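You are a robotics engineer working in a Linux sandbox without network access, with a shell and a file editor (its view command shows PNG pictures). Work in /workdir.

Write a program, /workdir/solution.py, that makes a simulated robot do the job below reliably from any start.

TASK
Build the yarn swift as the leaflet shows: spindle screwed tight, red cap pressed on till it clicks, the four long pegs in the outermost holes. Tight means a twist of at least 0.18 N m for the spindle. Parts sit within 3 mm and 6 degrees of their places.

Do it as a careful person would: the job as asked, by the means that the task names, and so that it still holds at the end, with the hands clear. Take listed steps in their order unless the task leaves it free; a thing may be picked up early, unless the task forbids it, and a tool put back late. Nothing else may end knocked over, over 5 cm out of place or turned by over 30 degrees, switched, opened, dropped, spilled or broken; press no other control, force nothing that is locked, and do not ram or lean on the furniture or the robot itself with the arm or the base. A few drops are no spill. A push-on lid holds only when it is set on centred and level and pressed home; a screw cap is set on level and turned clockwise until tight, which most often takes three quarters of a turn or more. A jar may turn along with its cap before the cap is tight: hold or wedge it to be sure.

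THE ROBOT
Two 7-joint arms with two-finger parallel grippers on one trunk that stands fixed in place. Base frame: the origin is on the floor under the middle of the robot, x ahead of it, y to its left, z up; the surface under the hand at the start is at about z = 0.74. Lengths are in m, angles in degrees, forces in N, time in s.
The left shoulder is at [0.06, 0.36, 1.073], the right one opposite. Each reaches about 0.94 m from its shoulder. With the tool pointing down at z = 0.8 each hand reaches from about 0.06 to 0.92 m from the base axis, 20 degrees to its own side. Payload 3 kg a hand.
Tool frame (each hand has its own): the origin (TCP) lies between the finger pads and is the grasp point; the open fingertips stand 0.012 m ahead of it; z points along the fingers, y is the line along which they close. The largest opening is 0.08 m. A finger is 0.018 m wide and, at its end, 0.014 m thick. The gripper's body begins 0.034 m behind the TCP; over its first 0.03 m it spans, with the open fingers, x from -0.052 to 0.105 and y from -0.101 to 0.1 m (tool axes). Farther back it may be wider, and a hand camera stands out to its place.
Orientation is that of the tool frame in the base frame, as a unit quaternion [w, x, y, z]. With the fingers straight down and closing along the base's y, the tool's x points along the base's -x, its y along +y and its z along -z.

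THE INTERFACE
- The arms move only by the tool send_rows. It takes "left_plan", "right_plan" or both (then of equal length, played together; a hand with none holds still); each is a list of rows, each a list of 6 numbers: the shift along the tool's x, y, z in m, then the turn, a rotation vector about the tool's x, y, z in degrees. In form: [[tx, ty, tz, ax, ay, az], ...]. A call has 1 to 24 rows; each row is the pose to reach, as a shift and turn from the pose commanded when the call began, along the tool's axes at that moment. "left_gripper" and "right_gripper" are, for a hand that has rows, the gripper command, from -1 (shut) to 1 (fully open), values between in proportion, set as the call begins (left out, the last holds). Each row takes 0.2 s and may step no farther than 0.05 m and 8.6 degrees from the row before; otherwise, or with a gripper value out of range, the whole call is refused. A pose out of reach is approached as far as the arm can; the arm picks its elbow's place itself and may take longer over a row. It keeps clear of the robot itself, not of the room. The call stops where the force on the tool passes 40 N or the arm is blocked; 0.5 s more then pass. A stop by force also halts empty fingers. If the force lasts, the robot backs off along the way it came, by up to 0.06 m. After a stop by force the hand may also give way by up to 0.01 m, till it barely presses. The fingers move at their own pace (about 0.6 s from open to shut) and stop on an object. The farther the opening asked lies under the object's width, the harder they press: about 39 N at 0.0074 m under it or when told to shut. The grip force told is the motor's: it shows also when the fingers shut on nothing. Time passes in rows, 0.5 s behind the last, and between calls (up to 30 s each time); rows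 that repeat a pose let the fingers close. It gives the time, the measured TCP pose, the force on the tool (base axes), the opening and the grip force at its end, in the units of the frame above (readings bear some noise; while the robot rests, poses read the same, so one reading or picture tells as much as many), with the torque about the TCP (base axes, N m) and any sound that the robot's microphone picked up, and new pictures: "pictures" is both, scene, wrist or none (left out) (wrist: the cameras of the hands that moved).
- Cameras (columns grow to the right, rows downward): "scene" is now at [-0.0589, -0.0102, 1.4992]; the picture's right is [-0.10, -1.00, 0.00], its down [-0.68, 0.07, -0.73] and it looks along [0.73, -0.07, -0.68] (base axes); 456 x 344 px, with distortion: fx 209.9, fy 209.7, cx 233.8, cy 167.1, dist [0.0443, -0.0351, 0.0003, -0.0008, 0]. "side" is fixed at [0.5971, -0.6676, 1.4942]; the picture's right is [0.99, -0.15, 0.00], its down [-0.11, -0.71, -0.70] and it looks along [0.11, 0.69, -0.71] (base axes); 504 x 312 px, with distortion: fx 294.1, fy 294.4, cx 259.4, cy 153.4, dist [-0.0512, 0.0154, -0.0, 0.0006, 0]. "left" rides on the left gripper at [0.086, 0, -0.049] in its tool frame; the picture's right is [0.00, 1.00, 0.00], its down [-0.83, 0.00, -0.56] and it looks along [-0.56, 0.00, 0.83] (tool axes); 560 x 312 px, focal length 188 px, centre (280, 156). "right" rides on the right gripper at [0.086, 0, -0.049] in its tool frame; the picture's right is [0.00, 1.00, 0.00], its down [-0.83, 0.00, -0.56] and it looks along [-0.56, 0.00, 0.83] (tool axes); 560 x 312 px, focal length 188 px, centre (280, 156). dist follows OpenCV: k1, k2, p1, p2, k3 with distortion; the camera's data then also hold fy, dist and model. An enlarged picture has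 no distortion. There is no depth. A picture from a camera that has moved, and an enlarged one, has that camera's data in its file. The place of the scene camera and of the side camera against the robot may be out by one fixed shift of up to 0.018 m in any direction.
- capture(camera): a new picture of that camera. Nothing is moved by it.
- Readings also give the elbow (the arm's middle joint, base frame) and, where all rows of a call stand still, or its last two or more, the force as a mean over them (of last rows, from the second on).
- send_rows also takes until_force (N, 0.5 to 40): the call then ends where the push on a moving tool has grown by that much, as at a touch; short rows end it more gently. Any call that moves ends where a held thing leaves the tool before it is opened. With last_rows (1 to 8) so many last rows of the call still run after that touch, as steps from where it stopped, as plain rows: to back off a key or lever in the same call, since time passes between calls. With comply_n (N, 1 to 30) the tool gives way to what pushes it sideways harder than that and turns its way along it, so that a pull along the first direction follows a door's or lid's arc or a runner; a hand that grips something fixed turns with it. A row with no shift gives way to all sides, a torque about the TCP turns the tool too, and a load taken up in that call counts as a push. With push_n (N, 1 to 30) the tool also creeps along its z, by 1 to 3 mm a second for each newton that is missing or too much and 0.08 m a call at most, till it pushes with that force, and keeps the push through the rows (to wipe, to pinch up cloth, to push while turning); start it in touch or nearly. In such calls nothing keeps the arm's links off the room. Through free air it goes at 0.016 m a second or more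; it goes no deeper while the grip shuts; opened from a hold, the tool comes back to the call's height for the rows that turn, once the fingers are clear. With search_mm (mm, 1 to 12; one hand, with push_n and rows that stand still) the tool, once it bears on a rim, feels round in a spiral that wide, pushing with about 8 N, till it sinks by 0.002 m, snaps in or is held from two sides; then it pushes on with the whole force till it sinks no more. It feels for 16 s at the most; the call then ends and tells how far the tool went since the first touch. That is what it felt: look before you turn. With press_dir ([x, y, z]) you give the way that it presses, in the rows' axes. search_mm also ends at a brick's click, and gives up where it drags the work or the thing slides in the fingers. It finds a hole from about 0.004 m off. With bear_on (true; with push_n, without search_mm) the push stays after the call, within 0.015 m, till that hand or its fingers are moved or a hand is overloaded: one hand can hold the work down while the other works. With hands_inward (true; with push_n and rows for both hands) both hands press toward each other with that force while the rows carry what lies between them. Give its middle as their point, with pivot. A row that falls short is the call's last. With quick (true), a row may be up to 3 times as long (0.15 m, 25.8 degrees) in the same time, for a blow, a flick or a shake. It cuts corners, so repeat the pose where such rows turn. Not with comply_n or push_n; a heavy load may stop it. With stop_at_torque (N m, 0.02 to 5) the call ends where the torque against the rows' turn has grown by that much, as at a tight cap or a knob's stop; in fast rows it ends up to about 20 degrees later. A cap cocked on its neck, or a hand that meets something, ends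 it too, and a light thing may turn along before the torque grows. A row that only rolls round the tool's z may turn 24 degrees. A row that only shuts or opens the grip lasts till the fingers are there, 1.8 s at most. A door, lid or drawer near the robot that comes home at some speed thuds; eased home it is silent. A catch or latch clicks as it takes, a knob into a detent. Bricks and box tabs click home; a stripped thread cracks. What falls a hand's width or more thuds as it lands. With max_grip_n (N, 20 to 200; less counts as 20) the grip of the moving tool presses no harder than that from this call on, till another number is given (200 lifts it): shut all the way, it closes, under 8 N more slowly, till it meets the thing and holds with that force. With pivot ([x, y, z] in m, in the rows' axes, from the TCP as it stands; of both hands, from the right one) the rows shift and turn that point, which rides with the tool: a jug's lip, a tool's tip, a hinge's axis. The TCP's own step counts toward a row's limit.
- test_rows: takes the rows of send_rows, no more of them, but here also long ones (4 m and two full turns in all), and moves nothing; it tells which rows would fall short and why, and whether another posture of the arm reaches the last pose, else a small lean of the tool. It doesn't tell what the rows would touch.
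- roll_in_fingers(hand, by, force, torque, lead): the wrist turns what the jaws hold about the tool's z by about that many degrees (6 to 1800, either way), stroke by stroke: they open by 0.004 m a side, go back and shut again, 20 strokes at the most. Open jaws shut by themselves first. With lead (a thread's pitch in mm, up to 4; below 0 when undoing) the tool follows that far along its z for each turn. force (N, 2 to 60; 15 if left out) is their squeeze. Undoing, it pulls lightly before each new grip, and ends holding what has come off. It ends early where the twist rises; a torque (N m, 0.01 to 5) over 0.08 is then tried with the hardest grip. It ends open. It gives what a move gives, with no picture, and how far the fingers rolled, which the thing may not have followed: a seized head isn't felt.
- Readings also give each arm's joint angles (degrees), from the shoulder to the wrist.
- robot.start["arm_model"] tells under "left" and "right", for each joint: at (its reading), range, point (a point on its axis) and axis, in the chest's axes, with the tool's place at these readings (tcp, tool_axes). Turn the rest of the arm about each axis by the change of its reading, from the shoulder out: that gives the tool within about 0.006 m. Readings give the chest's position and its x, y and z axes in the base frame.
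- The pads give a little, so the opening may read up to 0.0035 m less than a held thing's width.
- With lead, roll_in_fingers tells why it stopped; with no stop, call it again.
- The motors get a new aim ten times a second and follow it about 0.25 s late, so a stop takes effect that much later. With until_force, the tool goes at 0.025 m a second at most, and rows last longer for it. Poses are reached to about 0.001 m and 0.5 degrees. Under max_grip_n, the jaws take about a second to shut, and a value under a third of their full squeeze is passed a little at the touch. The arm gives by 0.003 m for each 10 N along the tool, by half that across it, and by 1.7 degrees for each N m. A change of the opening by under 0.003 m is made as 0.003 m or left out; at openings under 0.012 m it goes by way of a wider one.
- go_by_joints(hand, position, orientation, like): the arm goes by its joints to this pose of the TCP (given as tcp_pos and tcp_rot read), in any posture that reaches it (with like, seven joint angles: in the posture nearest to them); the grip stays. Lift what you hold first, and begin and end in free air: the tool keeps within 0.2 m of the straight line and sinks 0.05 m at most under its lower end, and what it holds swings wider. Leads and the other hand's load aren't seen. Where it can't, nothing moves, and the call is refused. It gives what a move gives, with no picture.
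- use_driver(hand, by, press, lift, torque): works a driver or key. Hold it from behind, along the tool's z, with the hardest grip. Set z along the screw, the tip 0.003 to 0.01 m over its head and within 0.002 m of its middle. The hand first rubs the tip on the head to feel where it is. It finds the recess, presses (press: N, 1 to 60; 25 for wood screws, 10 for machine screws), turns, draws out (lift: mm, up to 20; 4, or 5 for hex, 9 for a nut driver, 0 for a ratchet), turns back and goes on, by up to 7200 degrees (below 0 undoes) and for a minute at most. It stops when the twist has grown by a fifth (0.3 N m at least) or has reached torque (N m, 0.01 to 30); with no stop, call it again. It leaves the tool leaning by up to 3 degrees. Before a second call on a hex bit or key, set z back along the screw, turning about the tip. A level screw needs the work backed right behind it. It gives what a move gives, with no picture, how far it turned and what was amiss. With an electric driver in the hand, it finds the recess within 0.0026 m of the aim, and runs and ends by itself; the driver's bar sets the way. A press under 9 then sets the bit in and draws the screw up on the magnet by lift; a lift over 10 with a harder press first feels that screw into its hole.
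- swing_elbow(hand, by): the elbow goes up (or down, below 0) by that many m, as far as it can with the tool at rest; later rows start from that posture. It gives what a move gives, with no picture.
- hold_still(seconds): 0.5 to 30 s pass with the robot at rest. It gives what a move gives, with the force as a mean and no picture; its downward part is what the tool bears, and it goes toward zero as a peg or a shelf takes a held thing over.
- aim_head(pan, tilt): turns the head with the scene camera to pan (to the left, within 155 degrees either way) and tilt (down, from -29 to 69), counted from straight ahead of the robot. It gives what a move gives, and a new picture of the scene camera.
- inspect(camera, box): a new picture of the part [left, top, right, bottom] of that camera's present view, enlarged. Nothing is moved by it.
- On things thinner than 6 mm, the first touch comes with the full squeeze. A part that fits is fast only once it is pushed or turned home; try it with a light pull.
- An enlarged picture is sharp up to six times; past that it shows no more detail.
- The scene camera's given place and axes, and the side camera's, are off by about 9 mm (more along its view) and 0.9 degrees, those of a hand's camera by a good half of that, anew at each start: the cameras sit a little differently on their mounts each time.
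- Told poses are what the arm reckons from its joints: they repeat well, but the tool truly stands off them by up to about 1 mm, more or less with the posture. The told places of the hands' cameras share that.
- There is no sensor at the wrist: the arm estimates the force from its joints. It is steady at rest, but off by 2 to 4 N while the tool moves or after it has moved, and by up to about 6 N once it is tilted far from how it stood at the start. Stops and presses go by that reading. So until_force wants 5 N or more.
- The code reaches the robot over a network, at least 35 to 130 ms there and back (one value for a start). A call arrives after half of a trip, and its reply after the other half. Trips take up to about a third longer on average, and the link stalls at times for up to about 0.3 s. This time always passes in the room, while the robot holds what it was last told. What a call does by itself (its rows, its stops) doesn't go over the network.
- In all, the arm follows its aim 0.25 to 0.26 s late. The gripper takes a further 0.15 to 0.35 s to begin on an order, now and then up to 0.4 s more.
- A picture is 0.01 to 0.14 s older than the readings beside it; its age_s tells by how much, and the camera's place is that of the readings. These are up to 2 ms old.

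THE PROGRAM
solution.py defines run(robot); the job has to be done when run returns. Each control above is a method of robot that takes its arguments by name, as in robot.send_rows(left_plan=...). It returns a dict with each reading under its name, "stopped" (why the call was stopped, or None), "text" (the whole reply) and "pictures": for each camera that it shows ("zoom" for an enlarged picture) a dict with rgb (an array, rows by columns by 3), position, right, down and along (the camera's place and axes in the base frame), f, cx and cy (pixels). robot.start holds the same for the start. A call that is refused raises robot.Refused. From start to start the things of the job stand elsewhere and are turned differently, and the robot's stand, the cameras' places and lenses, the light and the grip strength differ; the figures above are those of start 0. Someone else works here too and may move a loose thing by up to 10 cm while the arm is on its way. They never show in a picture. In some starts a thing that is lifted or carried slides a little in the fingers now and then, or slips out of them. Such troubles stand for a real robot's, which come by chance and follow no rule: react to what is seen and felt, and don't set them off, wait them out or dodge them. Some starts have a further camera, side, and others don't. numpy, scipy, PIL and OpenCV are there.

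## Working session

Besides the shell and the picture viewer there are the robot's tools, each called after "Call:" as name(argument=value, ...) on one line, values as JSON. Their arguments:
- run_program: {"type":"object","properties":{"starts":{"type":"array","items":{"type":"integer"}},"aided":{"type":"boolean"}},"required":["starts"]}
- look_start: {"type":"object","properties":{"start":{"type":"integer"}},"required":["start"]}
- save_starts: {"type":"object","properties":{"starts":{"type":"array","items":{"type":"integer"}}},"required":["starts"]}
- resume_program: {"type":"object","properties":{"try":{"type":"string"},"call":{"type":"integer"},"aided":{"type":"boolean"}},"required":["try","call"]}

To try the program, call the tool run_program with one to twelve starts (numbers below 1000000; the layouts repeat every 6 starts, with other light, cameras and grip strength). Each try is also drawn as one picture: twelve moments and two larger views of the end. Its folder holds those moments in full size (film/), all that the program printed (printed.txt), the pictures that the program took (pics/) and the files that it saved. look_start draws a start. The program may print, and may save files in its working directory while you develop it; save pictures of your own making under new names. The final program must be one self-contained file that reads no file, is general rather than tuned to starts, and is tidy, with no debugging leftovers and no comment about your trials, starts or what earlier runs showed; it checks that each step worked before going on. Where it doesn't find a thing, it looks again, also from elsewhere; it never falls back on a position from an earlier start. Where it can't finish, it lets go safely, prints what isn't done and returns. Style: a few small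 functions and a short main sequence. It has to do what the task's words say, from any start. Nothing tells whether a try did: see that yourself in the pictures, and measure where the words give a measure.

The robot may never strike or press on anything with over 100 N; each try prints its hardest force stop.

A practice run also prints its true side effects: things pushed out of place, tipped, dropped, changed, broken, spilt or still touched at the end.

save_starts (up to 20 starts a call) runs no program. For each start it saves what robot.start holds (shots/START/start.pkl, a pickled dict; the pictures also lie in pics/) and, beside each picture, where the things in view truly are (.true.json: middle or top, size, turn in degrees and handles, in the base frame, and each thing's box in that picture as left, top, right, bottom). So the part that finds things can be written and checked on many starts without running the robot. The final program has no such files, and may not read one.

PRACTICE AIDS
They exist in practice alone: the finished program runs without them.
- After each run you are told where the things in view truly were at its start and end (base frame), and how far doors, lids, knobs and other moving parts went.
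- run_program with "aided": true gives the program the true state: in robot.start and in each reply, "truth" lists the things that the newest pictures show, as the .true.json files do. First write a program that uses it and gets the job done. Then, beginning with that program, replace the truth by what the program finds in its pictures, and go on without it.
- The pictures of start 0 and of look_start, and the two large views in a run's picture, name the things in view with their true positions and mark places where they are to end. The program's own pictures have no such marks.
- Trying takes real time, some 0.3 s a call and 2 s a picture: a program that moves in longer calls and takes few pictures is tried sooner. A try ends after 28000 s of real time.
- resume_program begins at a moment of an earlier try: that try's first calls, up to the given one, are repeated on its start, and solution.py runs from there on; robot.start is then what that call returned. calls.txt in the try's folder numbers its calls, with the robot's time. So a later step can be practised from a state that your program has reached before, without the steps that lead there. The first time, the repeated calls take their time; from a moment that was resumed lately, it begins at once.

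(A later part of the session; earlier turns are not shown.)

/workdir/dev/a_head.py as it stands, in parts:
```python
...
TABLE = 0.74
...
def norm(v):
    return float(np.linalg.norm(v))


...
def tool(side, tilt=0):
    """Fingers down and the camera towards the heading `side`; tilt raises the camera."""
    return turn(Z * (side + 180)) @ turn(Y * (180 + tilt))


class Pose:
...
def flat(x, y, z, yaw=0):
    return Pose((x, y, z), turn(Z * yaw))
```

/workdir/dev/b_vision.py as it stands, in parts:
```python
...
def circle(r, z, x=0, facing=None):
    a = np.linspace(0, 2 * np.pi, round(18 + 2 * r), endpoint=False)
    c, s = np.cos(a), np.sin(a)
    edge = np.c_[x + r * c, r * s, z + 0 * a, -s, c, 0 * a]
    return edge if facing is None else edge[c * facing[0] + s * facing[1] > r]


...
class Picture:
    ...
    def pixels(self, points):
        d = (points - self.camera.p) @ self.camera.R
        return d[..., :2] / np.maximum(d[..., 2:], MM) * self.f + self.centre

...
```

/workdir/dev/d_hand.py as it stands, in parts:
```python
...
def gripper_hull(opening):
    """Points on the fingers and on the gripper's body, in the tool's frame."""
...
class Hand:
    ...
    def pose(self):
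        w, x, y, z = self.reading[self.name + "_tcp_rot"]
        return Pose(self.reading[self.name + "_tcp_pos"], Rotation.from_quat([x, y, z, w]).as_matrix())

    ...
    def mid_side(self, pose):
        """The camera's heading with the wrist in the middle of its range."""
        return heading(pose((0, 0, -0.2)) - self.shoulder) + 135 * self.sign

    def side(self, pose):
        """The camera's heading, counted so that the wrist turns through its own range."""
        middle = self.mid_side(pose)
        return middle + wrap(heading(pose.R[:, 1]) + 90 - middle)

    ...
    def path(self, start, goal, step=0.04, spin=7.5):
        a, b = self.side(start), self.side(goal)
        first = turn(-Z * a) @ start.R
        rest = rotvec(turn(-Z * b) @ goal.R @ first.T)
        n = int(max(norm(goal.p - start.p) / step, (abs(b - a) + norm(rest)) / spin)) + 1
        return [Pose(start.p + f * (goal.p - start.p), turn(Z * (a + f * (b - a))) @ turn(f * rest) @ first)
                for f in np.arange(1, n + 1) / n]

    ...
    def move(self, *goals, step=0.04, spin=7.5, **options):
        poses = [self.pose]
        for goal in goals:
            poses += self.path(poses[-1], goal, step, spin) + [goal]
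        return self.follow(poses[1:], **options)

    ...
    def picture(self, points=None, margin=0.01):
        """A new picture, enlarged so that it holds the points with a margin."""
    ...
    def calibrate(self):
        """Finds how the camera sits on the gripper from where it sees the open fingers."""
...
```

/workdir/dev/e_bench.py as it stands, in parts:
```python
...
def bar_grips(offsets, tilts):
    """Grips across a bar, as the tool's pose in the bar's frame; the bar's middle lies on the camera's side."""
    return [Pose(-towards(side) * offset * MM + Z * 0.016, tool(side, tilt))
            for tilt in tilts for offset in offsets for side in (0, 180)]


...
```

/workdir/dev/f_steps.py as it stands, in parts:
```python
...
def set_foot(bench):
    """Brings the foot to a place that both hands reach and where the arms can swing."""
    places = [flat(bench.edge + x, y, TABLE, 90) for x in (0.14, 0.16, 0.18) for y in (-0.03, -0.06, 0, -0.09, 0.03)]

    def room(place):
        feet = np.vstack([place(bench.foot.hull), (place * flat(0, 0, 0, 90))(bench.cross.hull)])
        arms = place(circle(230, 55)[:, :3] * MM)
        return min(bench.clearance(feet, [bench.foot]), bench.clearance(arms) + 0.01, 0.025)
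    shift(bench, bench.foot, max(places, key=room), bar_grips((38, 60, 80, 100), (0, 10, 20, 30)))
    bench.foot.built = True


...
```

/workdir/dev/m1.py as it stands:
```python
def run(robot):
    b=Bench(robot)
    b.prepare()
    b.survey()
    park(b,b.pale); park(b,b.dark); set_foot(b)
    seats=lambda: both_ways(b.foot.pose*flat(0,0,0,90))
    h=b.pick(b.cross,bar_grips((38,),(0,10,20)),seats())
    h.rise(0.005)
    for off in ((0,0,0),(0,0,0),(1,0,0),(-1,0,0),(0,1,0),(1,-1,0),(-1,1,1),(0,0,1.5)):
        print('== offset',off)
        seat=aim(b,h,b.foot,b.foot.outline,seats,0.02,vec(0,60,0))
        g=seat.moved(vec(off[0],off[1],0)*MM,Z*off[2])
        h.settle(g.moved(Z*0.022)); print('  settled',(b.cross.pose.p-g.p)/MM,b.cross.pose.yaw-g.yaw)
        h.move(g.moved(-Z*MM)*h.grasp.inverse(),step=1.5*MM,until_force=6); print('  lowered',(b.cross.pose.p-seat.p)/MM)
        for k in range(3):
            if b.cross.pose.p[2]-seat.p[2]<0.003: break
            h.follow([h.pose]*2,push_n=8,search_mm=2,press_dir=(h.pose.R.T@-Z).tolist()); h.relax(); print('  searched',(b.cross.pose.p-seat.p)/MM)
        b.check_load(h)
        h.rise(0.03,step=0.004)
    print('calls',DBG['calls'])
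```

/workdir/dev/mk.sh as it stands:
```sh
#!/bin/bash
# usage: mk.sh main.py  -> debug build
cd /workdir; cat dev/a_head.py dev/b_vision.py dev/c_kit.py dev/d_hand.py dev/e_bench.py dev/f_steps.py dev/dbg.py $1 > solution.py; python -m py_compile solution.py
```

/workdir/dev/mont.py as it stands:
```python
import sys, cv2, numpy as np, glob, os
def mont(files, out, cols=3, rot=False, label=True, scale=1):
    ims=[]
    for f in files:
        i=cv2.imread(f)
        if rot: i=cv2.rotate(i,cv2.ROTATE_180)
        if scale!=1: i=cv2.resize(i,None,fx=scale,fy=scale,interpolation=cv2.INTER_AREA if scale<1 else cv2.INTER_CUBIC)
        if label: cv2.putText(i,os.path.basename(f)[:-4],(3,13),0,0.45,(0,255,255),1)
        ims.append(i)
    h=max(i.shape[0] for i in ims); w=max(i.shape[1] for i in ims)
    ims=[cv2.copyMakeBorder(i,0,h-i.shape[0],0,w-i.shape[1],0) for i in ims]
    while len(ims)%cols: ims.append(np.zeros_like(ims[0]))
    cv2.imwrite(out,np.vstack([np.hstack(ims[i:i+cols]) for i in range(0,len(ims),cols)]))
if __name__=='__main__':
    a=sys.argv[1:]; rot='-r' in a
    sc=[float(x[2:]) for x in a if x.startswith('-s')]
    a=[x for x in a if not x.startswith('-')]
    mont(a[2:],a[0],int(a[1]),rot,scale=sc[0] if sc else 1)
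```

```bash
cd /workdir; ls dev runs | head -60; cat > dev/t_reach.py <<'E'
import sys,pickle,time; sys.path.insert(0,'dev')
for f in ('a_head','b_vision','c_kit','d_hand','e_bench','f_steps'): exec(open(f'dev/{f}.py').read())
class R: start={}
hands=[Hand(R,'right'),Hand(R,'left')]
def stretch(h,pose):
    arm=(pose((0,0,-0.207))-h.shoulder)@pose.R; return np.hypot(arm[2],norm(arm[:2])-0.088)
for s in range(6):
    T=pickle.load(open(f'runs/014_start{s}/log.pkl','rb'))['T']
    for n in ('swift foot','cross foot'):
        t=T[n][0]; P=flat(*t['centre'][:2],TABLE,t['yaw']); out=[]
        for h in hands:
            for off in (38,60,80,100,-38,-60,-80,-100):
                for tilt in (-10,0,10,20,30,40):
                    for g in bar_grips((off,),(tilt,)):
                        p=P*g; rel=h.side(p)-h.mid_side(p)
                        if abs(rel)<156: out.append((round(stretch(h,p),3),h.name[0],off,tilt,round(rel)))
        out.sort(); print(s,n,t['centre'][:2],t['yaw'],out[:3],'| first ok',[o for o in out if o[0]<.708][-1:])
E
python dev/t_reach.py | sed 's/np.float64//g'
```

```text
dev:
a_head.py
b_vision.py
base.py
c_kit.py
d_hand.py
dbg.py
e_bench.py
f_steps.py
fing.pkl
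kin.py
m1.py
mk.sh
mont.py
mounts.pkl
show2.py
showlog.py
t_cal.py
t_cal2.py
t_cal3.py
t_col.py
t_dim.py
t_fing.py
t_fing2.py
t_fit.py
t_surv.py
vis.py

runs:
002_start0
003_start0
004_start0
005_start0
006_start0
007_start0
008_start0
009_start0
010_start0
011_start0
012_start0
013_start0
014_start0
014_start1
014_start2
014_start3
014_start4
014_start5
015_start0
015_start3
016_start1
017_start2
0 swift foot [0.806, -0.067] -117.0 [((0.63), 'r', -100, -10, 4), ((0.643), 'r', -80, -10, 3), ((0.651), 'r', -100, 0, 2)] | first ok [((0.704), 'r', -60, 10, -2)]
0 cross foot [0.804, 0.177] 2.0 [((0.518), 'l', 100, 40, -113), ((0.526), 'l', 100, 30, -114), ((0.536), 'l', 80, 40, -113)] | first ok [((0.7), 'r', 80, 40, 92)]
1 swift foot [0.769, -0.037] -95.0 [((0.629), 'r', 100, 40, -148), ((0.631), 'r', 100, 30, -150), ((0.634), 'r', 80, 40, -149)] | first ok [((0.707), 'l', 38, 10, 154)]
1 cross foot [0.809, 0.166] -3.0 [((0.522), 'l', 100, 40, -119), ((0.53), 'l', 100, 30, -120), ((0.54), 'l', 80, 40, -119)] | first ok [((0.707), 'l', -100, 30, 57)]
2 swift foot [0.833, -0.005] -64.0 [((0.678), 'l', -100, -10, 0), ((0.692), 'l', -80, -10, 1), ((0.7), 'l', -100, 0, 2)] | first ok [((0.706), 'l', -60, -10, 2)]
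2 cross foot [0.805, 0.184] 7.0 [((0.521), 'l', 100, 40, -107), ((0.53), 'l', 100, 30, -108), ((0.538), 'l', 80, 40, -107)] | first ok [((0.707), 'l', -80, 20, -115)]
3 swift foot [0.815, 0.003] -55.0 [((0.645), 'l', -100, -10, 10), ((0.662), 'l', -80, -10, 11), ((0.671), 'l', -100, 0, 12)] | first ok [((0.704), 'l', -60, 0, 13)]
3 cross foot [0.802, 0.193] 9.0 [((0.518), 'l', 100, 40, -105), ((0.527), 'l', 100, 30, -106), ((0.535), 'l', 80, 40, -106)] | first ok [((0.702), 'l', -80, 20, -114)]
4 swift foot [0.823, -0.053] -99.0 [((0.665), 'r', 100, 40, -150), ((0.668), 'r', 100, 30, -153), ((0.671), 'r', 80, 40, -152)] | first ok [((0.705), 'r', -80, 0, 19)]
4 cross foot [0.89, 0.205] 1.0 [((0.588), 'l', 100, 40, -119), ((0.597), 'l', 100, 30, -120), ((0.606), 'l', 80, 40, -120)] | first ok [((0.706), 'l', 60, 0, -123)]
5 swift foot [0.769, -0.048] -91.0 [((0.642), 'r', 100, 30, -145), ((0.642), 'r', 100, 40, -143), ((0.645), 'r', 80, 40, -144)] | first ok [((0.707), 'r', 60, -10, 19)]
5 cross foot [0.85, 0.182] 1.0 [((0.557), 'l', 100, 40, -116), ((0.566), 'l', 100, 30, -117), ((0.575), 'l', 80, 40, -117)] | first ok [((0.707), 'l', 60, -10, -121)]
```

```bash
cd /workdir; python - <<'E'
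s=open('dev/f_steps.py').read()
s=s.replace("bar_grips((38, 60, 80, 100), (0, 10, 20, 30)))","bar_grips((38, -38, 60, -60, 80, -80, 100, -100), (0, 10, -10, 20, 30)))")
open('dev/f_steps.py','w').write(s)
E
dev/mk.sh dev/m1.py
cat > dev/p.sh <<'E'
#!/bin/bash
# p.sh run [from] [to] : compact print of a run's log
f=$(ls -d /workdir/runs/$1* | head -1)/printed.txt
sed -n "${2:-1},${3:-999}p" $f | sed -e "s/, 'press_dir': \[[^]]*\]//" -e 's/lean //' -e "s/'until_force'/uf/; s/'//g; s/  */ /g" | cut -c1-${W:-260}
E
chmod +x dev/p.sh
```

```text
(no output)
```

Call:
run_program(starts=[2], aided=true)

```text
start 2: the program crashed; ended at 110 s after 62 calls; force stops 0; side effects: none; picture: runs/018_start2/film.png
truly, at the start (base frame, m): swift foot middle [0.833, -0.005, 0.75], turned -64.0 degrees; cross foot middle [0.805, 0.184, 0.75], turned 7.0 degrees; spacer ring middle [0.837, -0.251, 0.777], turned -79.0 degrees; bearing washer middle [0.849, -0.314, 0.774], turned -79.0 degrees; top washer middle [0.86, -0.368, 0.774], turned -79.0 degrees; dark swift arm middle [0.666, -0.098, 0.748], turned -86.0 degrees; pale swift arm middle [0.592, -0.12, 0.748], turned -92.0 degrees; skein peg middle [0.767, 0.305, 0.798], turned -56.0 degrees; skein peg middle [0.804, 0.33, 0.798], turned -56.0 degrees; skein peg middle [0.842, 0.355, 0.798], turned -56.0 degrees; skein peg middle [0.879, 0.38, 0.798], turned -56.0 degrees; yarn end peg middle [0.729, 0.28, 0.773], turned -56.0 degrees; spindle middle [0.771, -0.278, 0.786], turned -79.0 degrees; spindle cap middle [0.786, -0.357, 0.776], turned -79.0 degrees; parts board middle [0.813, -0.311, 0.758], turned -79.0 degrees
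truly, at the end (base frame, m): swift foot middle [0.674, -0.03, 0.75], turned -90.0 degrees; cross foot middle [0.805, 0.184, 0.75], turned 7.0 degrees; spacer ring middle [0.837, -0.251, 0.777], turned -79.0 degrees; bearing washer middle [0.849, -0.314, 0.774], turned -79.0 degrees; top washer middle [0.86, -0.368, 0.774], turned -79.0 degrees; dark swift arm middle [0.639, -0.44, 0.748], turned -90.0 degrees; pale swift arm middle [0.574, -0.44, 0.748], turned -90.0 degrees; skein peg middle [0.767, 0.305, 0.798], turned -56.0 degrees; skein peg middle [0.804, 0.33, 0.798], turned -56.0 degrees; skein peg middle [0.842, 0.355, 0.798], turned -56.0 degrees; skein peg middle [0.879, 0.38, 0.798], turned -56.0 degrees; yarn end peg middle [0.729, 0.28, 0.773], turned -56.0 degrees; spindle middle [0.771, -0.278, 0.786], turned -79.0 degrees; spindle cap middle [0.786, -0.357, 0.776], turned -79.0 degrees; peg holder middle [0.804, 0.33, 0.75], turned -56.0 degrees; parts board middle [0.813, -0.311, 0.758], turned -79.0 degrees
tilt 0
   #20 t=42 r p=[ 0.5926 -0.0897  0.7564] F=[-2.1  1.4  0.2] T=[0.08, -0.25, 0.19] op=0.0420 {'until_force': 10} []
  fit 2 held pale arm q=1.00 (0.5913 -0.1201 0.7401 yaw 88.35 lean 0.18) true [0.592, -0.12] bot 0.740 yaw -92.0 tilt 0
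  fit 3 held pale arm q=1.00 (0.5743 -0.4401 0.7447 yaw 90.10 lean 0.23) true [0.574, -0.44] bot 0.744 yaw -90.0 tilt 0
   #27 t=52 r p=[ 0.5742 -0.4101  0.7557] F=[-0.6  1.8 -1.4] T=[-0.12, -0.12, 0.07] op=0.0297 {'until_force': 8} []
  fit 4 pale arm q=1.00 (0.5738 -0.4401 0.7401 yaw 90.00 lean 0.08) true [0.574, -0.44] bot 0.740 yaw -90.0 tilt 0
  fit 5 dark arm q=0.99 (0.6659 -0.0987 0.7391 yaw 94.35 lean 0.16) true [0.666, -0.098] bot 0.740 yaw -86.0 tilt 0
   #35 t=66 r p=[ 0.6681 -0.1281  0.7548] F=[-1.2  2.9  0.6] T=[-0.17, -0.25, 0.29] op=0.0416 {'until_force': 10} []
  fit 6 held dark arm q=0.97 (0.6659 -0.0983 0.7397 yaw 94.36 lean 0.28) true [0.666, -0.098] bot 0.740 yaw -86.0 tilt 0
  fit 7 held dark arm q=0.97 (0.6386 -0.4400 0.7458 yaw 90.22 lean 0.48) true [0.639, -0.44] bot 0.745 yaw -90.0 tilt 1
   #41 t=75 r p=[ 0.6389 -0.47    0.7551] F=[-0.6  1.2 -2.9] T=[-0.06, -0.18, 0.18] op=0.0297 {'until_force': 8} []
  fit 8 dark arm q=0.99 (0.6390 -0.4398 0.7396 yaw 89.63 lean 0.06) true [0.639, -0.44] bot 0.740 yaw -90.0 tilt 0
  fit 9 swift foot q=0.92 (0.8326 -0.0052 0.7403 yaw 115.62 lean 0.15) true [0.833, -0.005] bot 0.740 yaw -64.0 tilt 0
   #50 t=97 l p=[0.7894 0.085  0.7554] F=[-1.1  0.   1.2] T=[0.17, -0.1, 0.13] op=0.0522 {'until_force': 10} []
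  fit 10 held swift foot q=0.81 (0.8331 -0.0058 0.7402 yaw 115.49 lean 0.30) true [0.833, -0.005] bot 0.740 yaw -64.0 tilt 0
  fit 11 held swift foot q=0.82 (0.6752 -0.0303 0.7455 yaw 90.36 lean 0.34) true [0.675, -0.03] bot 0.745 yaw -89.0 tilt 1
   #59 t=107 l p=[0.6742 0.0698 0.7555] F=[-1.1  0.2 -0.8] T=[0.12, -0.23, 0.03] op=0.0395 {'until_force': 8} []
  fit 12 swift foot q=0.92 (0.6745 -0.0298 0.7402 yaw 89.94 lean 0.06) true [0.674, -0.03] bot 0.740 yaw -90.0 tilt 0
Traceback (most recent call last):
  File "solution.py", line 859, in run
    h=b.pick(b.cross,bar_grips((38,),(0,10,20)),seats())
  File "solution.py", line 710, in pick
    raise Trouble(f"no way to grip the {part.name}")
<run_path>.Trouble: no way to grip the cross foot
```

```bash
cd /workdir; dev/p.sh 018 13 | sed 's/T=\[[^]]*\]//'
```

```text
 fit 9 swift foot q=0.92 (0.8326 -0.0052 0.7403 yaw 115.62 0.15) true [0.833, -0.005] bot 0.740 yaw -64.0 tilt 0
 #50 t=97 l p=[0.7894 0.085 0.7554] F=[-1.1 0. 1.2]  op=0.0522 {uf: 10} []
 fit 10 held swift foot q=0.81 (0.8331 -0.0058 0.7402 yaw 115.49 0.30) true [0.833, -0.005] bot 0.740 yaw -64.0 tilt 0
 fit 11 held swift foot q=0.82 (0.6752 -0.0303 0.7455 yaw 90.36 0.34) true [0.675, -0.03] bot 0.745 yaw -89.0 tilt 1
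 #59 t=107 l p=[0.6742 0.0698 0.7555] F=[-1.1 0.2 -0.8]  op=0.0395 {uf: 8} []
 fit 12 swift foot q=0.92 (0.6745 -0.0298 0.7402 yaw 89.94 0.06) true [0.674, -0.03] bot 0.740 yaw -90.0 tilt 0
Traceback (most recent call last):
 File "solution.py", line 859, in run
 h=b.pick(b.cross,bar_grips((38,),(0,10,20)),seats())
 File "solution.py", line 710, in pick
 raise Trouble(f"no way to grip the {part.name}")
<run_path>.Trouble: no way to grip the cross foot
```

```bash
cd /workdir; cat dev/a_head.py dev/b_vision.py dev/c_kit.py dev/d_hand.py > solution.py; cat >> solution.py <<'E'
import pickle
def run(robot):
    R,L=Hand(robot,'right'),Hand(robot,'left'); log=[]
    R.move(Pose((0.62,-0.3,1.0),tool(0,30))); R.calibrate()
    L.move(Pose((0.6,0.12,1.0),tool(0,0)),width=0.04)
    R.move(Pose((0.6,-0.2,0.96),tool(-90,-25)))
    for side in (0,90,180,270):
        L.move(Pose((0.6,0.12,1.0),tool(side,0)))
        p=R.picture(L.pose(np.array([[0.11,.11,0.02],[-.11,-.11,-.12],[-.11,.11,0.02],[.11,-.11,-.12]])))
        im=cv2.resize(p.rgb[:,:,::-1].astype(np.uint8),None,fx=1.6,fy=1.6,interpolation=cv2.INTER_CUBIC)
        for u in p.pixels(L.pose(gripper_hull(L.opening))): cv2.circle(im,tuple(((u+.5)*1.6).astype(int).tolist()),1,(0,255,0),-1)
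        cv2.imwrite('g%03d.png'%side,im)
E
```

```text
(no output)
```

Call:
run_program(starts=[0], aided=true)

```text
start 0: the program ran to its end; ended at 30 s after 15 calls; force stops 0; side effects: none; picture: runs/019_start0/film.png
truly, at the start (base frame, m): swift foot middle [0.806, -0.067, 0.75], turned -117.0 degrees; cross foot middle [0.804, 0.177, 0.75], turned 2.0 degrees; spacer ring middle [0.867, -0.288, 0.777], turned -92.0 degrees; bearing washer middle [0.865, -0.353, 0.774], turned -92.0 degrees; top washer middle [0.864, -0.408, 0.774], turned -92.0 degrees; dark swift arm middle [0.678, -0.097, 0.748], turned -90.0 degrees; pale swift arm middle [0.594, -0.103, 0.748], turned -88.0 degrees; skein peg middle [0.757, 0.283, 0.798], turned -87.0 degrees; skein peg middle [0.802, 0.285, 0.798], turned -87.0 degrees; skein peg middle [0.847, 0.287, 0.798], turned -87.0 degrees; skein peg middle [0.892, 0.289, 0.798], turned -87.0 degrees; yarn end peg middle [0.712, 0.281, 0.773], turned -87.0 degrees; spindle middle [0.796, -0.301, 0.786], turned -92.0 degrees; spindle cap middle [0.794, -0.381, 0.776], turned -92.0 degrees; peg holder middle [0.802, 0.285, 0.75], turned -87.0 degrees; parts board middle [0.83, -0.342, 0.758], turned -92.0 degrees
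truly, at the end (base frame, m): swift foot middle [0.806, -0.067, 0.75], turned -117.0 degrees; cross foot middle [0.804, 0.177, 0.75], turned 2.0 degrees; spacer ring middle [0.867, -0.288, 0.777], turned -92.0 degrees; bearing washer middle [0.865, -0.353, 0.774], turned -92.0 degrees; top washer middle [0.864, -0.408, 0.774], turned -92.0 degrees; dark swift arm middle [0.678, -0.097, 0.748], turned -90.0 degrees; pale swift arm middle [0.594, -0.103, 0.748], turned -88.0 degrees; skein peg middle [0.757, 0.283, 0.798], turned -87.0 degrees; skein peg middle [0.802, 0.285, 0.798], turned -87.0 degrees; skein peg middle [0.847, 0.287, 0.798], turned -87.0 degrees; skein peg middle [0.892, 0.289, 0.798], turned -87.0 degrees; yarn end peg middle [0.712, 0.281, 0.773], turned -87.0 degrees; spindle middle [0.796, -0.301, 0.786], turned -92.0 degrees; spindle cap middle [0.794, -0.381, 0.776], turned -92.0 degrees; parts board middle [0.83, -0.342, 0.758], turned -92.0 degrees; peg holder middle [0.802, 0.285, 0.75], turned -87.0 degrees
```

```bash
cd /workdir; python dev/mont.py pics/a.png 2 runs/019_start0/g*.png
```

```text
(no output)
```

View /workdir/pics/a.png

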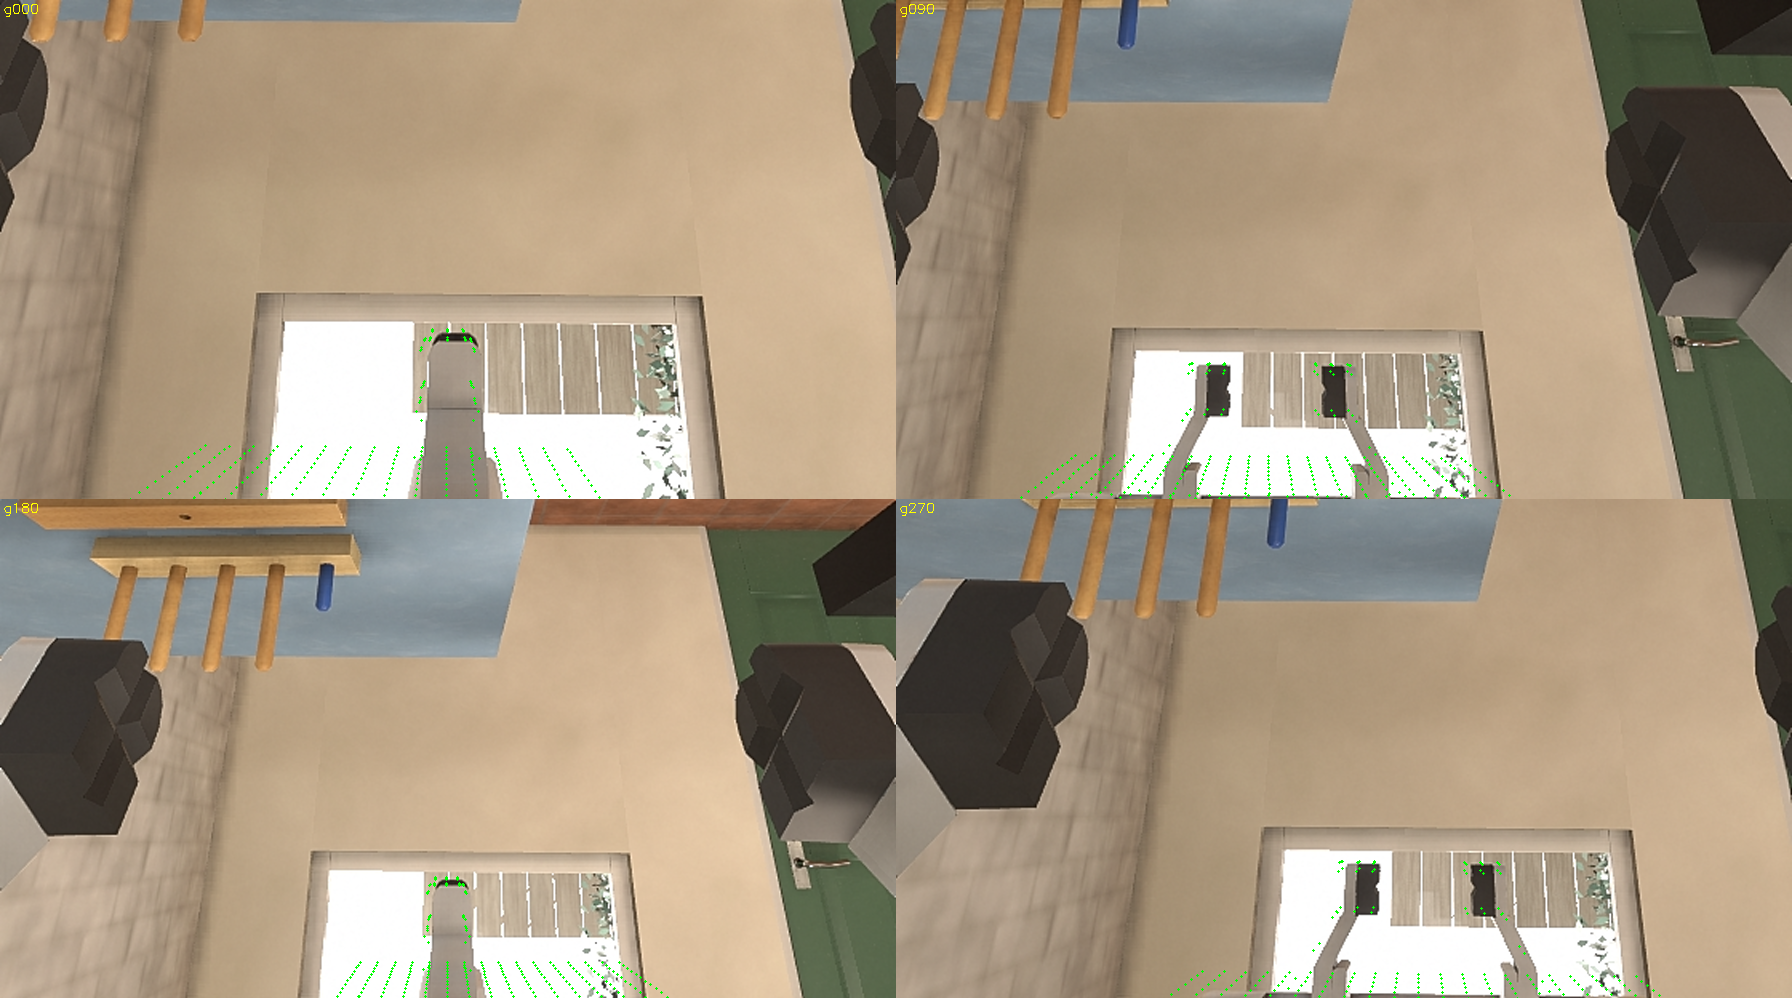

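```bash
cd /workdir && ls dev && cat dev/a_head.py dev/b_vision.py
```

```text
a_head.py
b_vision.py
base.py
c_kit.py
d_hand.py
dbg.py
e_bench.py
f_steps.py
fing.pkl
kin.py
m1.py
mk.sh
mont.py
mounts.pkl
p.sh
show2.py
showlog.py
t_cal.py
t_cal2.py
t_cal3.py
t_col.py
t_dim.py
t_fing.py
t_fing2.py
t_fit.py
t_reach.py
t_surv.py
vis.py
import cv2
import numpy as np
from scipy.optimize import least_squares
from scipy.spatial.transform import Rotation

MM = 0.001
TABLE = 0.74
X, Y, Z = np.eye(3)
CAMERA = np.array([0.086, 0, -0.049])
CAMERA_AXES = np.array([[0, -0.8273, -0.5618], [1, 0, 0], [0, -0.5618, 0.8273]])


class Trouble(Exception):
    """A step did not work."""


# ---------------------------------------------------------------- geometry

def vec(*a):
    return np.array(a, float)


def norm(v):
    return float(np.linalg.norm(v))


def turn(rotvec):
    return Rotation.from_rotvec(rotvec, degrees=True).as_matrix()


def rotvec(R):
    return Rotation.from_matrix(R).as_rotvec(degrees=True)


def wrap(angle, period=360):
    return (angle + period / 2) % period - period / 2


def heading(v):
    return float(np.degrees(np.arctan2(v[1], v[0])))


def towards(yaw):
    return turn(Z * yaw)[:, 0]


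def tool(side, tilt=0):
    """Fingers down and the camera towards the heading `side`; tilt raises the camera."""
    return turn(Z * (side + 180)) @ turn(Y * (180 + tilt))


class Pose:
    def __init__(self, p, R=np.eye(3)):
        self.p, self.R = np.array(p, float), R

    def __mul__(self, other):
        return Pose(self.p + self.R @ other.p, self.R @ other.R)

    def __call__(self, points):
        return np.asarray(points, float) @ self.R.T + self.p

    def inverse(self):
        return Pose(-self.R.T @ self.p, self.R.T)

    def moved(self, shift, spin=(0, 0, 0)):
        return Pose(self.p + shift, turn(spin) @ self.R)

    @property
    def yaw(self):
        return heading(self.R[:, 0])

    @property
    def lean(self):
        return float(np.degrees(np.arccos(np.clip(self.R[2, 2], -1, 1))))


def flat(x, y, z, yaw=0):
    return Pose((x, y, z), turn(Z * yaw))


# ---------------------------------------------------------------- outlines
# An outline is a function of the eye's place. It gives points on the edges
# that can be seen from there, each with its edge's direction, in mm.

def line(a, b, spacing=3):
    a, b = vec(*a), vec(*b)
    n = max(3, round(norm(b - a) / spacing))
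    points = a + (np.arange(n)[:, None] + 0.5) / n * (b - a)
    return np.c_[points, np.tile((b - a) / norm(b - a), (n, 1))]


def circle(r, z, x=0, facing=None):
    a = np.linspace(0, 2 * np.pi, round(18 + 2 * r), endpoint=False)
    c, s = np.cos(a), np.sin(a)
    edge = np.c_[x + r * c, r * s, z + 0 * a, -s, c, 0 * a]
    return edge if facing is None else edge[c * facing[0] + s * facing[1] > r]


def flanks(r, z0, z1, eye):
    """The two lines along which an upright cylinder meets its background."""
    d = norm(eye[:2])
    if d < 2 * r:
        return np.zeros((0, 6))
    ends = [r * towards(heading(eye) + s * np.degrees(np.arccos(r / d))) for s in (1, -1)]
    return np.vstack([line(e + z0 * Z, e + z1 * Z, 1.5) for e in ends])


def bar(length, width, height, holes=(), notch=0):
    """A bar along x that stands on z = 0; notch is 1 if its lap is cut from above, -1 from below."""
    l, w, n = length / 2, width / 2, width / 2 + 0.3

    def outline(eye):
        edges = [circle(r, height / 2 if notch > 0 and x == 0 else height, x) for x, r in holes]
        for s in (1, -1):
            edges.append(line((s * l, -w, height), (s * l, w, height), 2))
            if s * eye[0] > l:
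                edges.append(line((s * l, -w, 0), (s * l, w, 0)))
            if notch > 0:
                edges.append(line((s * n, -w, height), (s * n, w, height), 2))
            for z, cut in [(height, notch > 0)] + [(0, notch < 0)] * int(s * eye[1] > w):
                edges += [line((t * n * cut, s * w, z), (t * l, s * w, z)) for t in (1, -1)]
                if cut:
                    edges.append(line((-n, s * w, height / 2), (n, s * w, height / 2)))
        return np.vstack(edges)
    return outline


def ring(r, height, bore=4.22):
    return lambda eye: np.vstack([circle(r, height), circle(bore, height), circle(r, 0, facing=eye)])


def peg(r, height):
    return lambda eye: np.vstack([flanks(r, 14, height - 3, eye), circle(r - 2.5, height), circle(r, 14, facing=eye)])


def spindle(eye):
    return np.vstack([circle(14.7, 34), circle(14.7, 18, facing=eye), flanks(4, 34, 77, eye), circle(2.5, 79.5)])


def cap(eye):
    return np.vstack([circle(13, 0, facing=eye), flanks(13, 0, 18, eye), circle(13, 20, facing=-eye)])


def fingers(opening):
    """The sharp edges of both fingertips, in the tool's frame."""
    ends = [((7.85, 12.5, 10.5), (7.85, 1, 10.5)), ((8.72, 9.46, 8), (8.85, 9.42, -5)),
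            ((8.8, 14.35, 8), (8.8, 14.43, -5)), ((-8.97, 7.5, -5.36), (-8.97, 1, -5.28)),
            ((8, 8.05, -5.85), (-8, 8.03, -5.81)), ((9, 16.43, -7), (10, 22.9, -18.3)),
            ((-9, 8.2, -6.1), (-9.15, 9.65, -8.95))]
    one = np.vstack([line(a, b, 0.7) for a, b in ends]) + vec(0, opening / 2 / MM, 0, 0, 0, 0)
    return lambda eye: np.vstack([one, one * vec(1, -1, 1, 1, -1, 1)])


# ---------------------------------------------------------------- pictures

class Picture:
    """A hand camera's picture, with the boxes (pose, low and high corner) that hide things in it."""

    def __init__(self, data, tcp, mount, screens=()):
        self.rgb = data["rgb"].astype(np.float32)
        self.f, self.centre = data["f"], vec(data["cx"], data["cy"]) - 0.5
        self.tcp, self.screens = tcp, list(screens)
        self.camera = tcp * mount
        self.blurred = {}

    def pixels(self, points):
        d = (points - self.camera.p) @ self.camera.R
        return d[..., :2] / np.maximum(d[..., 2:], MM) * self.f + self.centre

    def sample(self, pixels, blur=0.7):
        blur = round(blur, 1)
        if blur not in self.blurred:
            self.blurred[blur] = cv2.GaussianBlur(self.rgb, (0, 0), blur)
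        pixels = pixels.astype(np.float32)
        return cv2.remap(self.blurred[blur], pixels[..., 0], pixels[..., 1], cv2.INTER_LINEAR,
                         borderMode=cv2.BORDER_REPLICATE)

    def shows(self, points):
        u = self.pixels(points)
        seen = np.all((u > 3) & (u < np.array(self.rgb.shape[1::-1]) - 4), axis=-1)
        for pose, low, high in self.screens:
            eye = pose.inverse()(self.camera.p)
            ray = pose.inverse()(points) - eye + 1e-12
            a, b = (low - eye) / ray, (high - eye) / ray
            enter, leave = np.minimum(a, b).max(-1), np.maximum(a, b).min(-1)
            seen &= ~((enter < leave) & (enter < 1) & (leave > 0))
        return seen

    def trace(self, outline, pose):
        """The outline's points in view (in the part's frame), their pixels and their normals."""
        edges = outline(pose.inverse()(self.camera.p) / MM)
        edges = edges[self.shows(pose(edges[:, :3] * MM))]
        points = edges[:, :3] * MM
        u = self.pixels(pose(points))
        t = self.pixels(pose(points + edges[:, 3:] * 0.1 * MM)) - u
        t /= np.linalg.norm(t, axis=1, keepdims=True) + 1e-12
        return points, u, np.c_[t[:, 1], -t[:, 0]]

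    def edges(self, u, n, reach):
        """For each pixel, the likeliest edge along its normal, and whether there is one."""
        k = np.arange(-reach - 1.5, reach + 1.6, 0.5)
        across = u[:, None] + n[:, None] * k[:, None]
        along = np.c_[n[:, 1], -n[:, 0]][:, None]
        profile = sum(self.sample(across + along * o) for o in (-1, 0, 1)) / 3
        g, k = np.linalg.norm(profile[:, 4:] - profile[:, :-4], axis=2), k[3:-3]
        peaks = (g[:, 1:-1] >= g[:, 2:]) & (g[:, 1:-1] >= g[:, :-2]) & (g[:, 1:-1] > 7)
        j = np.argmax(peaks * np.sqrt(g[:, 1:-1]) * np.exp(-0.5 * (k / reach) ** 2), axis=1)
        a, b, c = (g[np.arange(len(u)), j + i] for i in range(3))
        offset = k[j] + 0.25 * (a - c) / np.minimum(a - 2 * b + c, -1e-6)
        return u + n * offset[:, None], peaks.any(1)

    def per_mm(self, point):
        return self.f * MM / max((point - self.camera.p) @ self.camera.R[:, 2], 0.03)


def grid(half, step):
    n = int(np.ceil(half / step))
    return np.arange(-n, n + 1) * step


def scan(picture, outline, pose, half, swing=0, axes=(X, Y)):
    """The pose, within half (mm) and swing (degrees) in the axes' plane, whose outline lies on most edges."""
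    step = max(0.5, half / 14, 1 / picture.per_mm(pose.p))
    span = max(1.0, step * picture.per_mm(pose.p))
    a, b = np.meshgrid(grid(half, step), grid(half, step))
    shifts = (a.reshape(-1, 1) * axes[0] + b.reshape(-1, 1) * axes[1]) * MM
    points = picture.trace(outline, pose)[0]
    if len(points) < 12:
        return pose
    best = (-1, pose)
    for angle in grid(swing, np.degrees(step * MM / np.linalg.norm(points, axis=1).mean())):
        turned = pose.moved(0, np.cross(*axes) * angle)
        points, _, n = picture.trace(outline, turned)
        if len(points) < 12:
            continue
        u = picture.pixels(turned(points) + shifts[:, None])
        g = picture.sample(u + n * span, span * 0.6) - picture.sample(u - n * span, span * 0.6)
        g = np.linalg.norm(g, axis=2)
        score = (g / (g + 25)).mean(1)
        if score.max() > best[0]:
            best = (score.max(), turned.moved(shifts[score.argmax()]))
    return best[1]


def match(picture, outline, pose, reach):
    """The outline's points in view, the edges found near them, their normals, and how many were sought."""
    points, u, n = picture.trace(outline, pose)
    if not len(points):
        return points, u, n, 0
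    found, ok = picture.edges(u, n, reach)
    return points[ok], found[ok], n[ok], len(points)


def misfit(picture, pose, matched):
    points, found, n, _ = matched
    return ((picture.pixels(pose(points)) - found) * n).sum(1)


def fit(pictures, outline, pose, spread, prior=None):
    """Lays the outline on the pictures' edges. spread is how far (mm, degrees) the pose may be
    from the prior. Gives the pose and the share of the outline that lies on edges."""
    prior = prior or pose
    x = np.r_[(pose.p - prior.p) / MM, rotvec(pose.R @ prior.R.T)]

    def posed(x):
        return prior.moved(x[:3] * MM, x[3:])

    for mm, least in ((1.2, 3), (0.6, 2), (0.3, 1.5), (0.3, 1.5)):
        matches = [match(p, outline, posed(x), max(least, mm * p.per_mm(pose.p))) for p in pictures]

        def errors(x):
            e = np.concatenate([misfit(p, posed(x), m) for p, m in zip(pictures, matches)])
            return np.r_[np.sign(e) * np.sqrt(np.log1p((e * 4 / least) ** 2)), 2 * x / spread]
        x = least_squares(errors, x, method="lm", max_nfev=120).x
    hits = sum((np.abs(misfit(p, posed(x), m)) < 1).sum() for p, m in zip(pictures, matches))
    return posed(x), hits / max(30, sum(m[3] for m in matches))


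def share(picture, outline, pose):
    """How much of the outline lies on edges."""
    matched = match(picture, outline, pose, 2)
    return (np.abs(misfit(picture, pose, matched)) < 1.2).sum() / max(12, matched[3])


# ---------------------------------------------------------------- the table from above

CELL = 3 * MM
CELLS = np.stack(np.meshgrid(np.arange(0.42, 1.04, CELL), np.arange(-0.75, 0.75, CELL), indexing="ij"), -1)
# Each colour's log(red / green), log(green / blue) and log brightness, less those of the table.
COLOURS = [("table", (0, 0, 0)), ("table", (0.03, 0.03, -0.5)), ("white", (0.14, 0.07, 0.3)),
           ("pale", (0.24, 0.29, 0.15)), ("pale", (0.32, 0.42, 0.1)), ("dark", (0.45, 0.28, -0.47)),
           ("brass", (0.39, 0.77, -0.41)), ("red", (1.2, 0.13, -0.6)), ("blue", (-0.25, -0.48, -0.4))]


def top_view(pictures, z, colours):
    """For each cell at height z, the share of the pictures that show one of the colours there."""
    points = np.dstack([CELLS, np.full(CELLS.shape[:2], z)])
    votes, views = np.zeros((2,) + CELLS.shape[:2], np.float32)
    wanted = np.array([name in colours for name, _ in COLOURS])
    for picture in pictures:
        seen = picture.shows(points)
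        r, g, b = np.log(picture.sample(picture.pixels(points), 0.5) + 5).transpose(2, 0, 1)
        tint = np.dstack([r - g, g - b, (r + g + b) / 3])
        tint -= np.median(tint[seen & (CELLS[..., 0] > 0.56)], axis=0)
        gaps = [(((tint - c) * vec(1, 1, 0.4)) ** 2).sum(2) for _, c in COLOURS]
        votes += seen & wanted[np.argmin(gaps, axis=0)]
        views += seen
    return votes / np.maximum(views, 1)


def stencil(length, width, yaw, is_round):
    """A kernel that gives 1 on a patch of this shape with another colour all round it."""
    k = grid(length / 2 + 0.025, CELL)
    u, v = np.abs(np.tensordot(turn(-Z * yaw)[:2, :2], np.meshgrid(k, k, indexing="ij"), 1))
    out = np.hypot(u, v) - width / 2 if is_round else np.maximum(u - length / 2, v - width / 2)
    inside, band = out < 0, (out > 3 * MM) & (out < 12 * MM)
    return (inside / inside.sum() - band / band.sum()).astype(np.float32)


def patches(view, length, width, is_round, count=4):
    """The likeliest patches of a shape in a top view, as (score, x, y, yaw)."""
    yaws = [0] if is_round else np.arange(0, 180, np.clip(0.8 / length, 2, 10))
    scores = np.array([cv2.filter2D(view, -1, stencil(length, width, a, is_round)) for a in yaws])
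    best, found = scores.max(0), []
    for _ in range(count):
        i, j = np.unravel_index(best.argmax(), best.shape)
        yaw = yaws[scores[:, i, j].argmax()]
        found.append((float(best[i, j]), *CELLS[i, j], yaw))
        near = np.abs((CELLS - CELLS[i, j]) @ turn(Z * yaw)[:2, :2])
        best[(near[..., 0] < length * 0.7) & (near[..., 1] < width)] = -1
    return found
```

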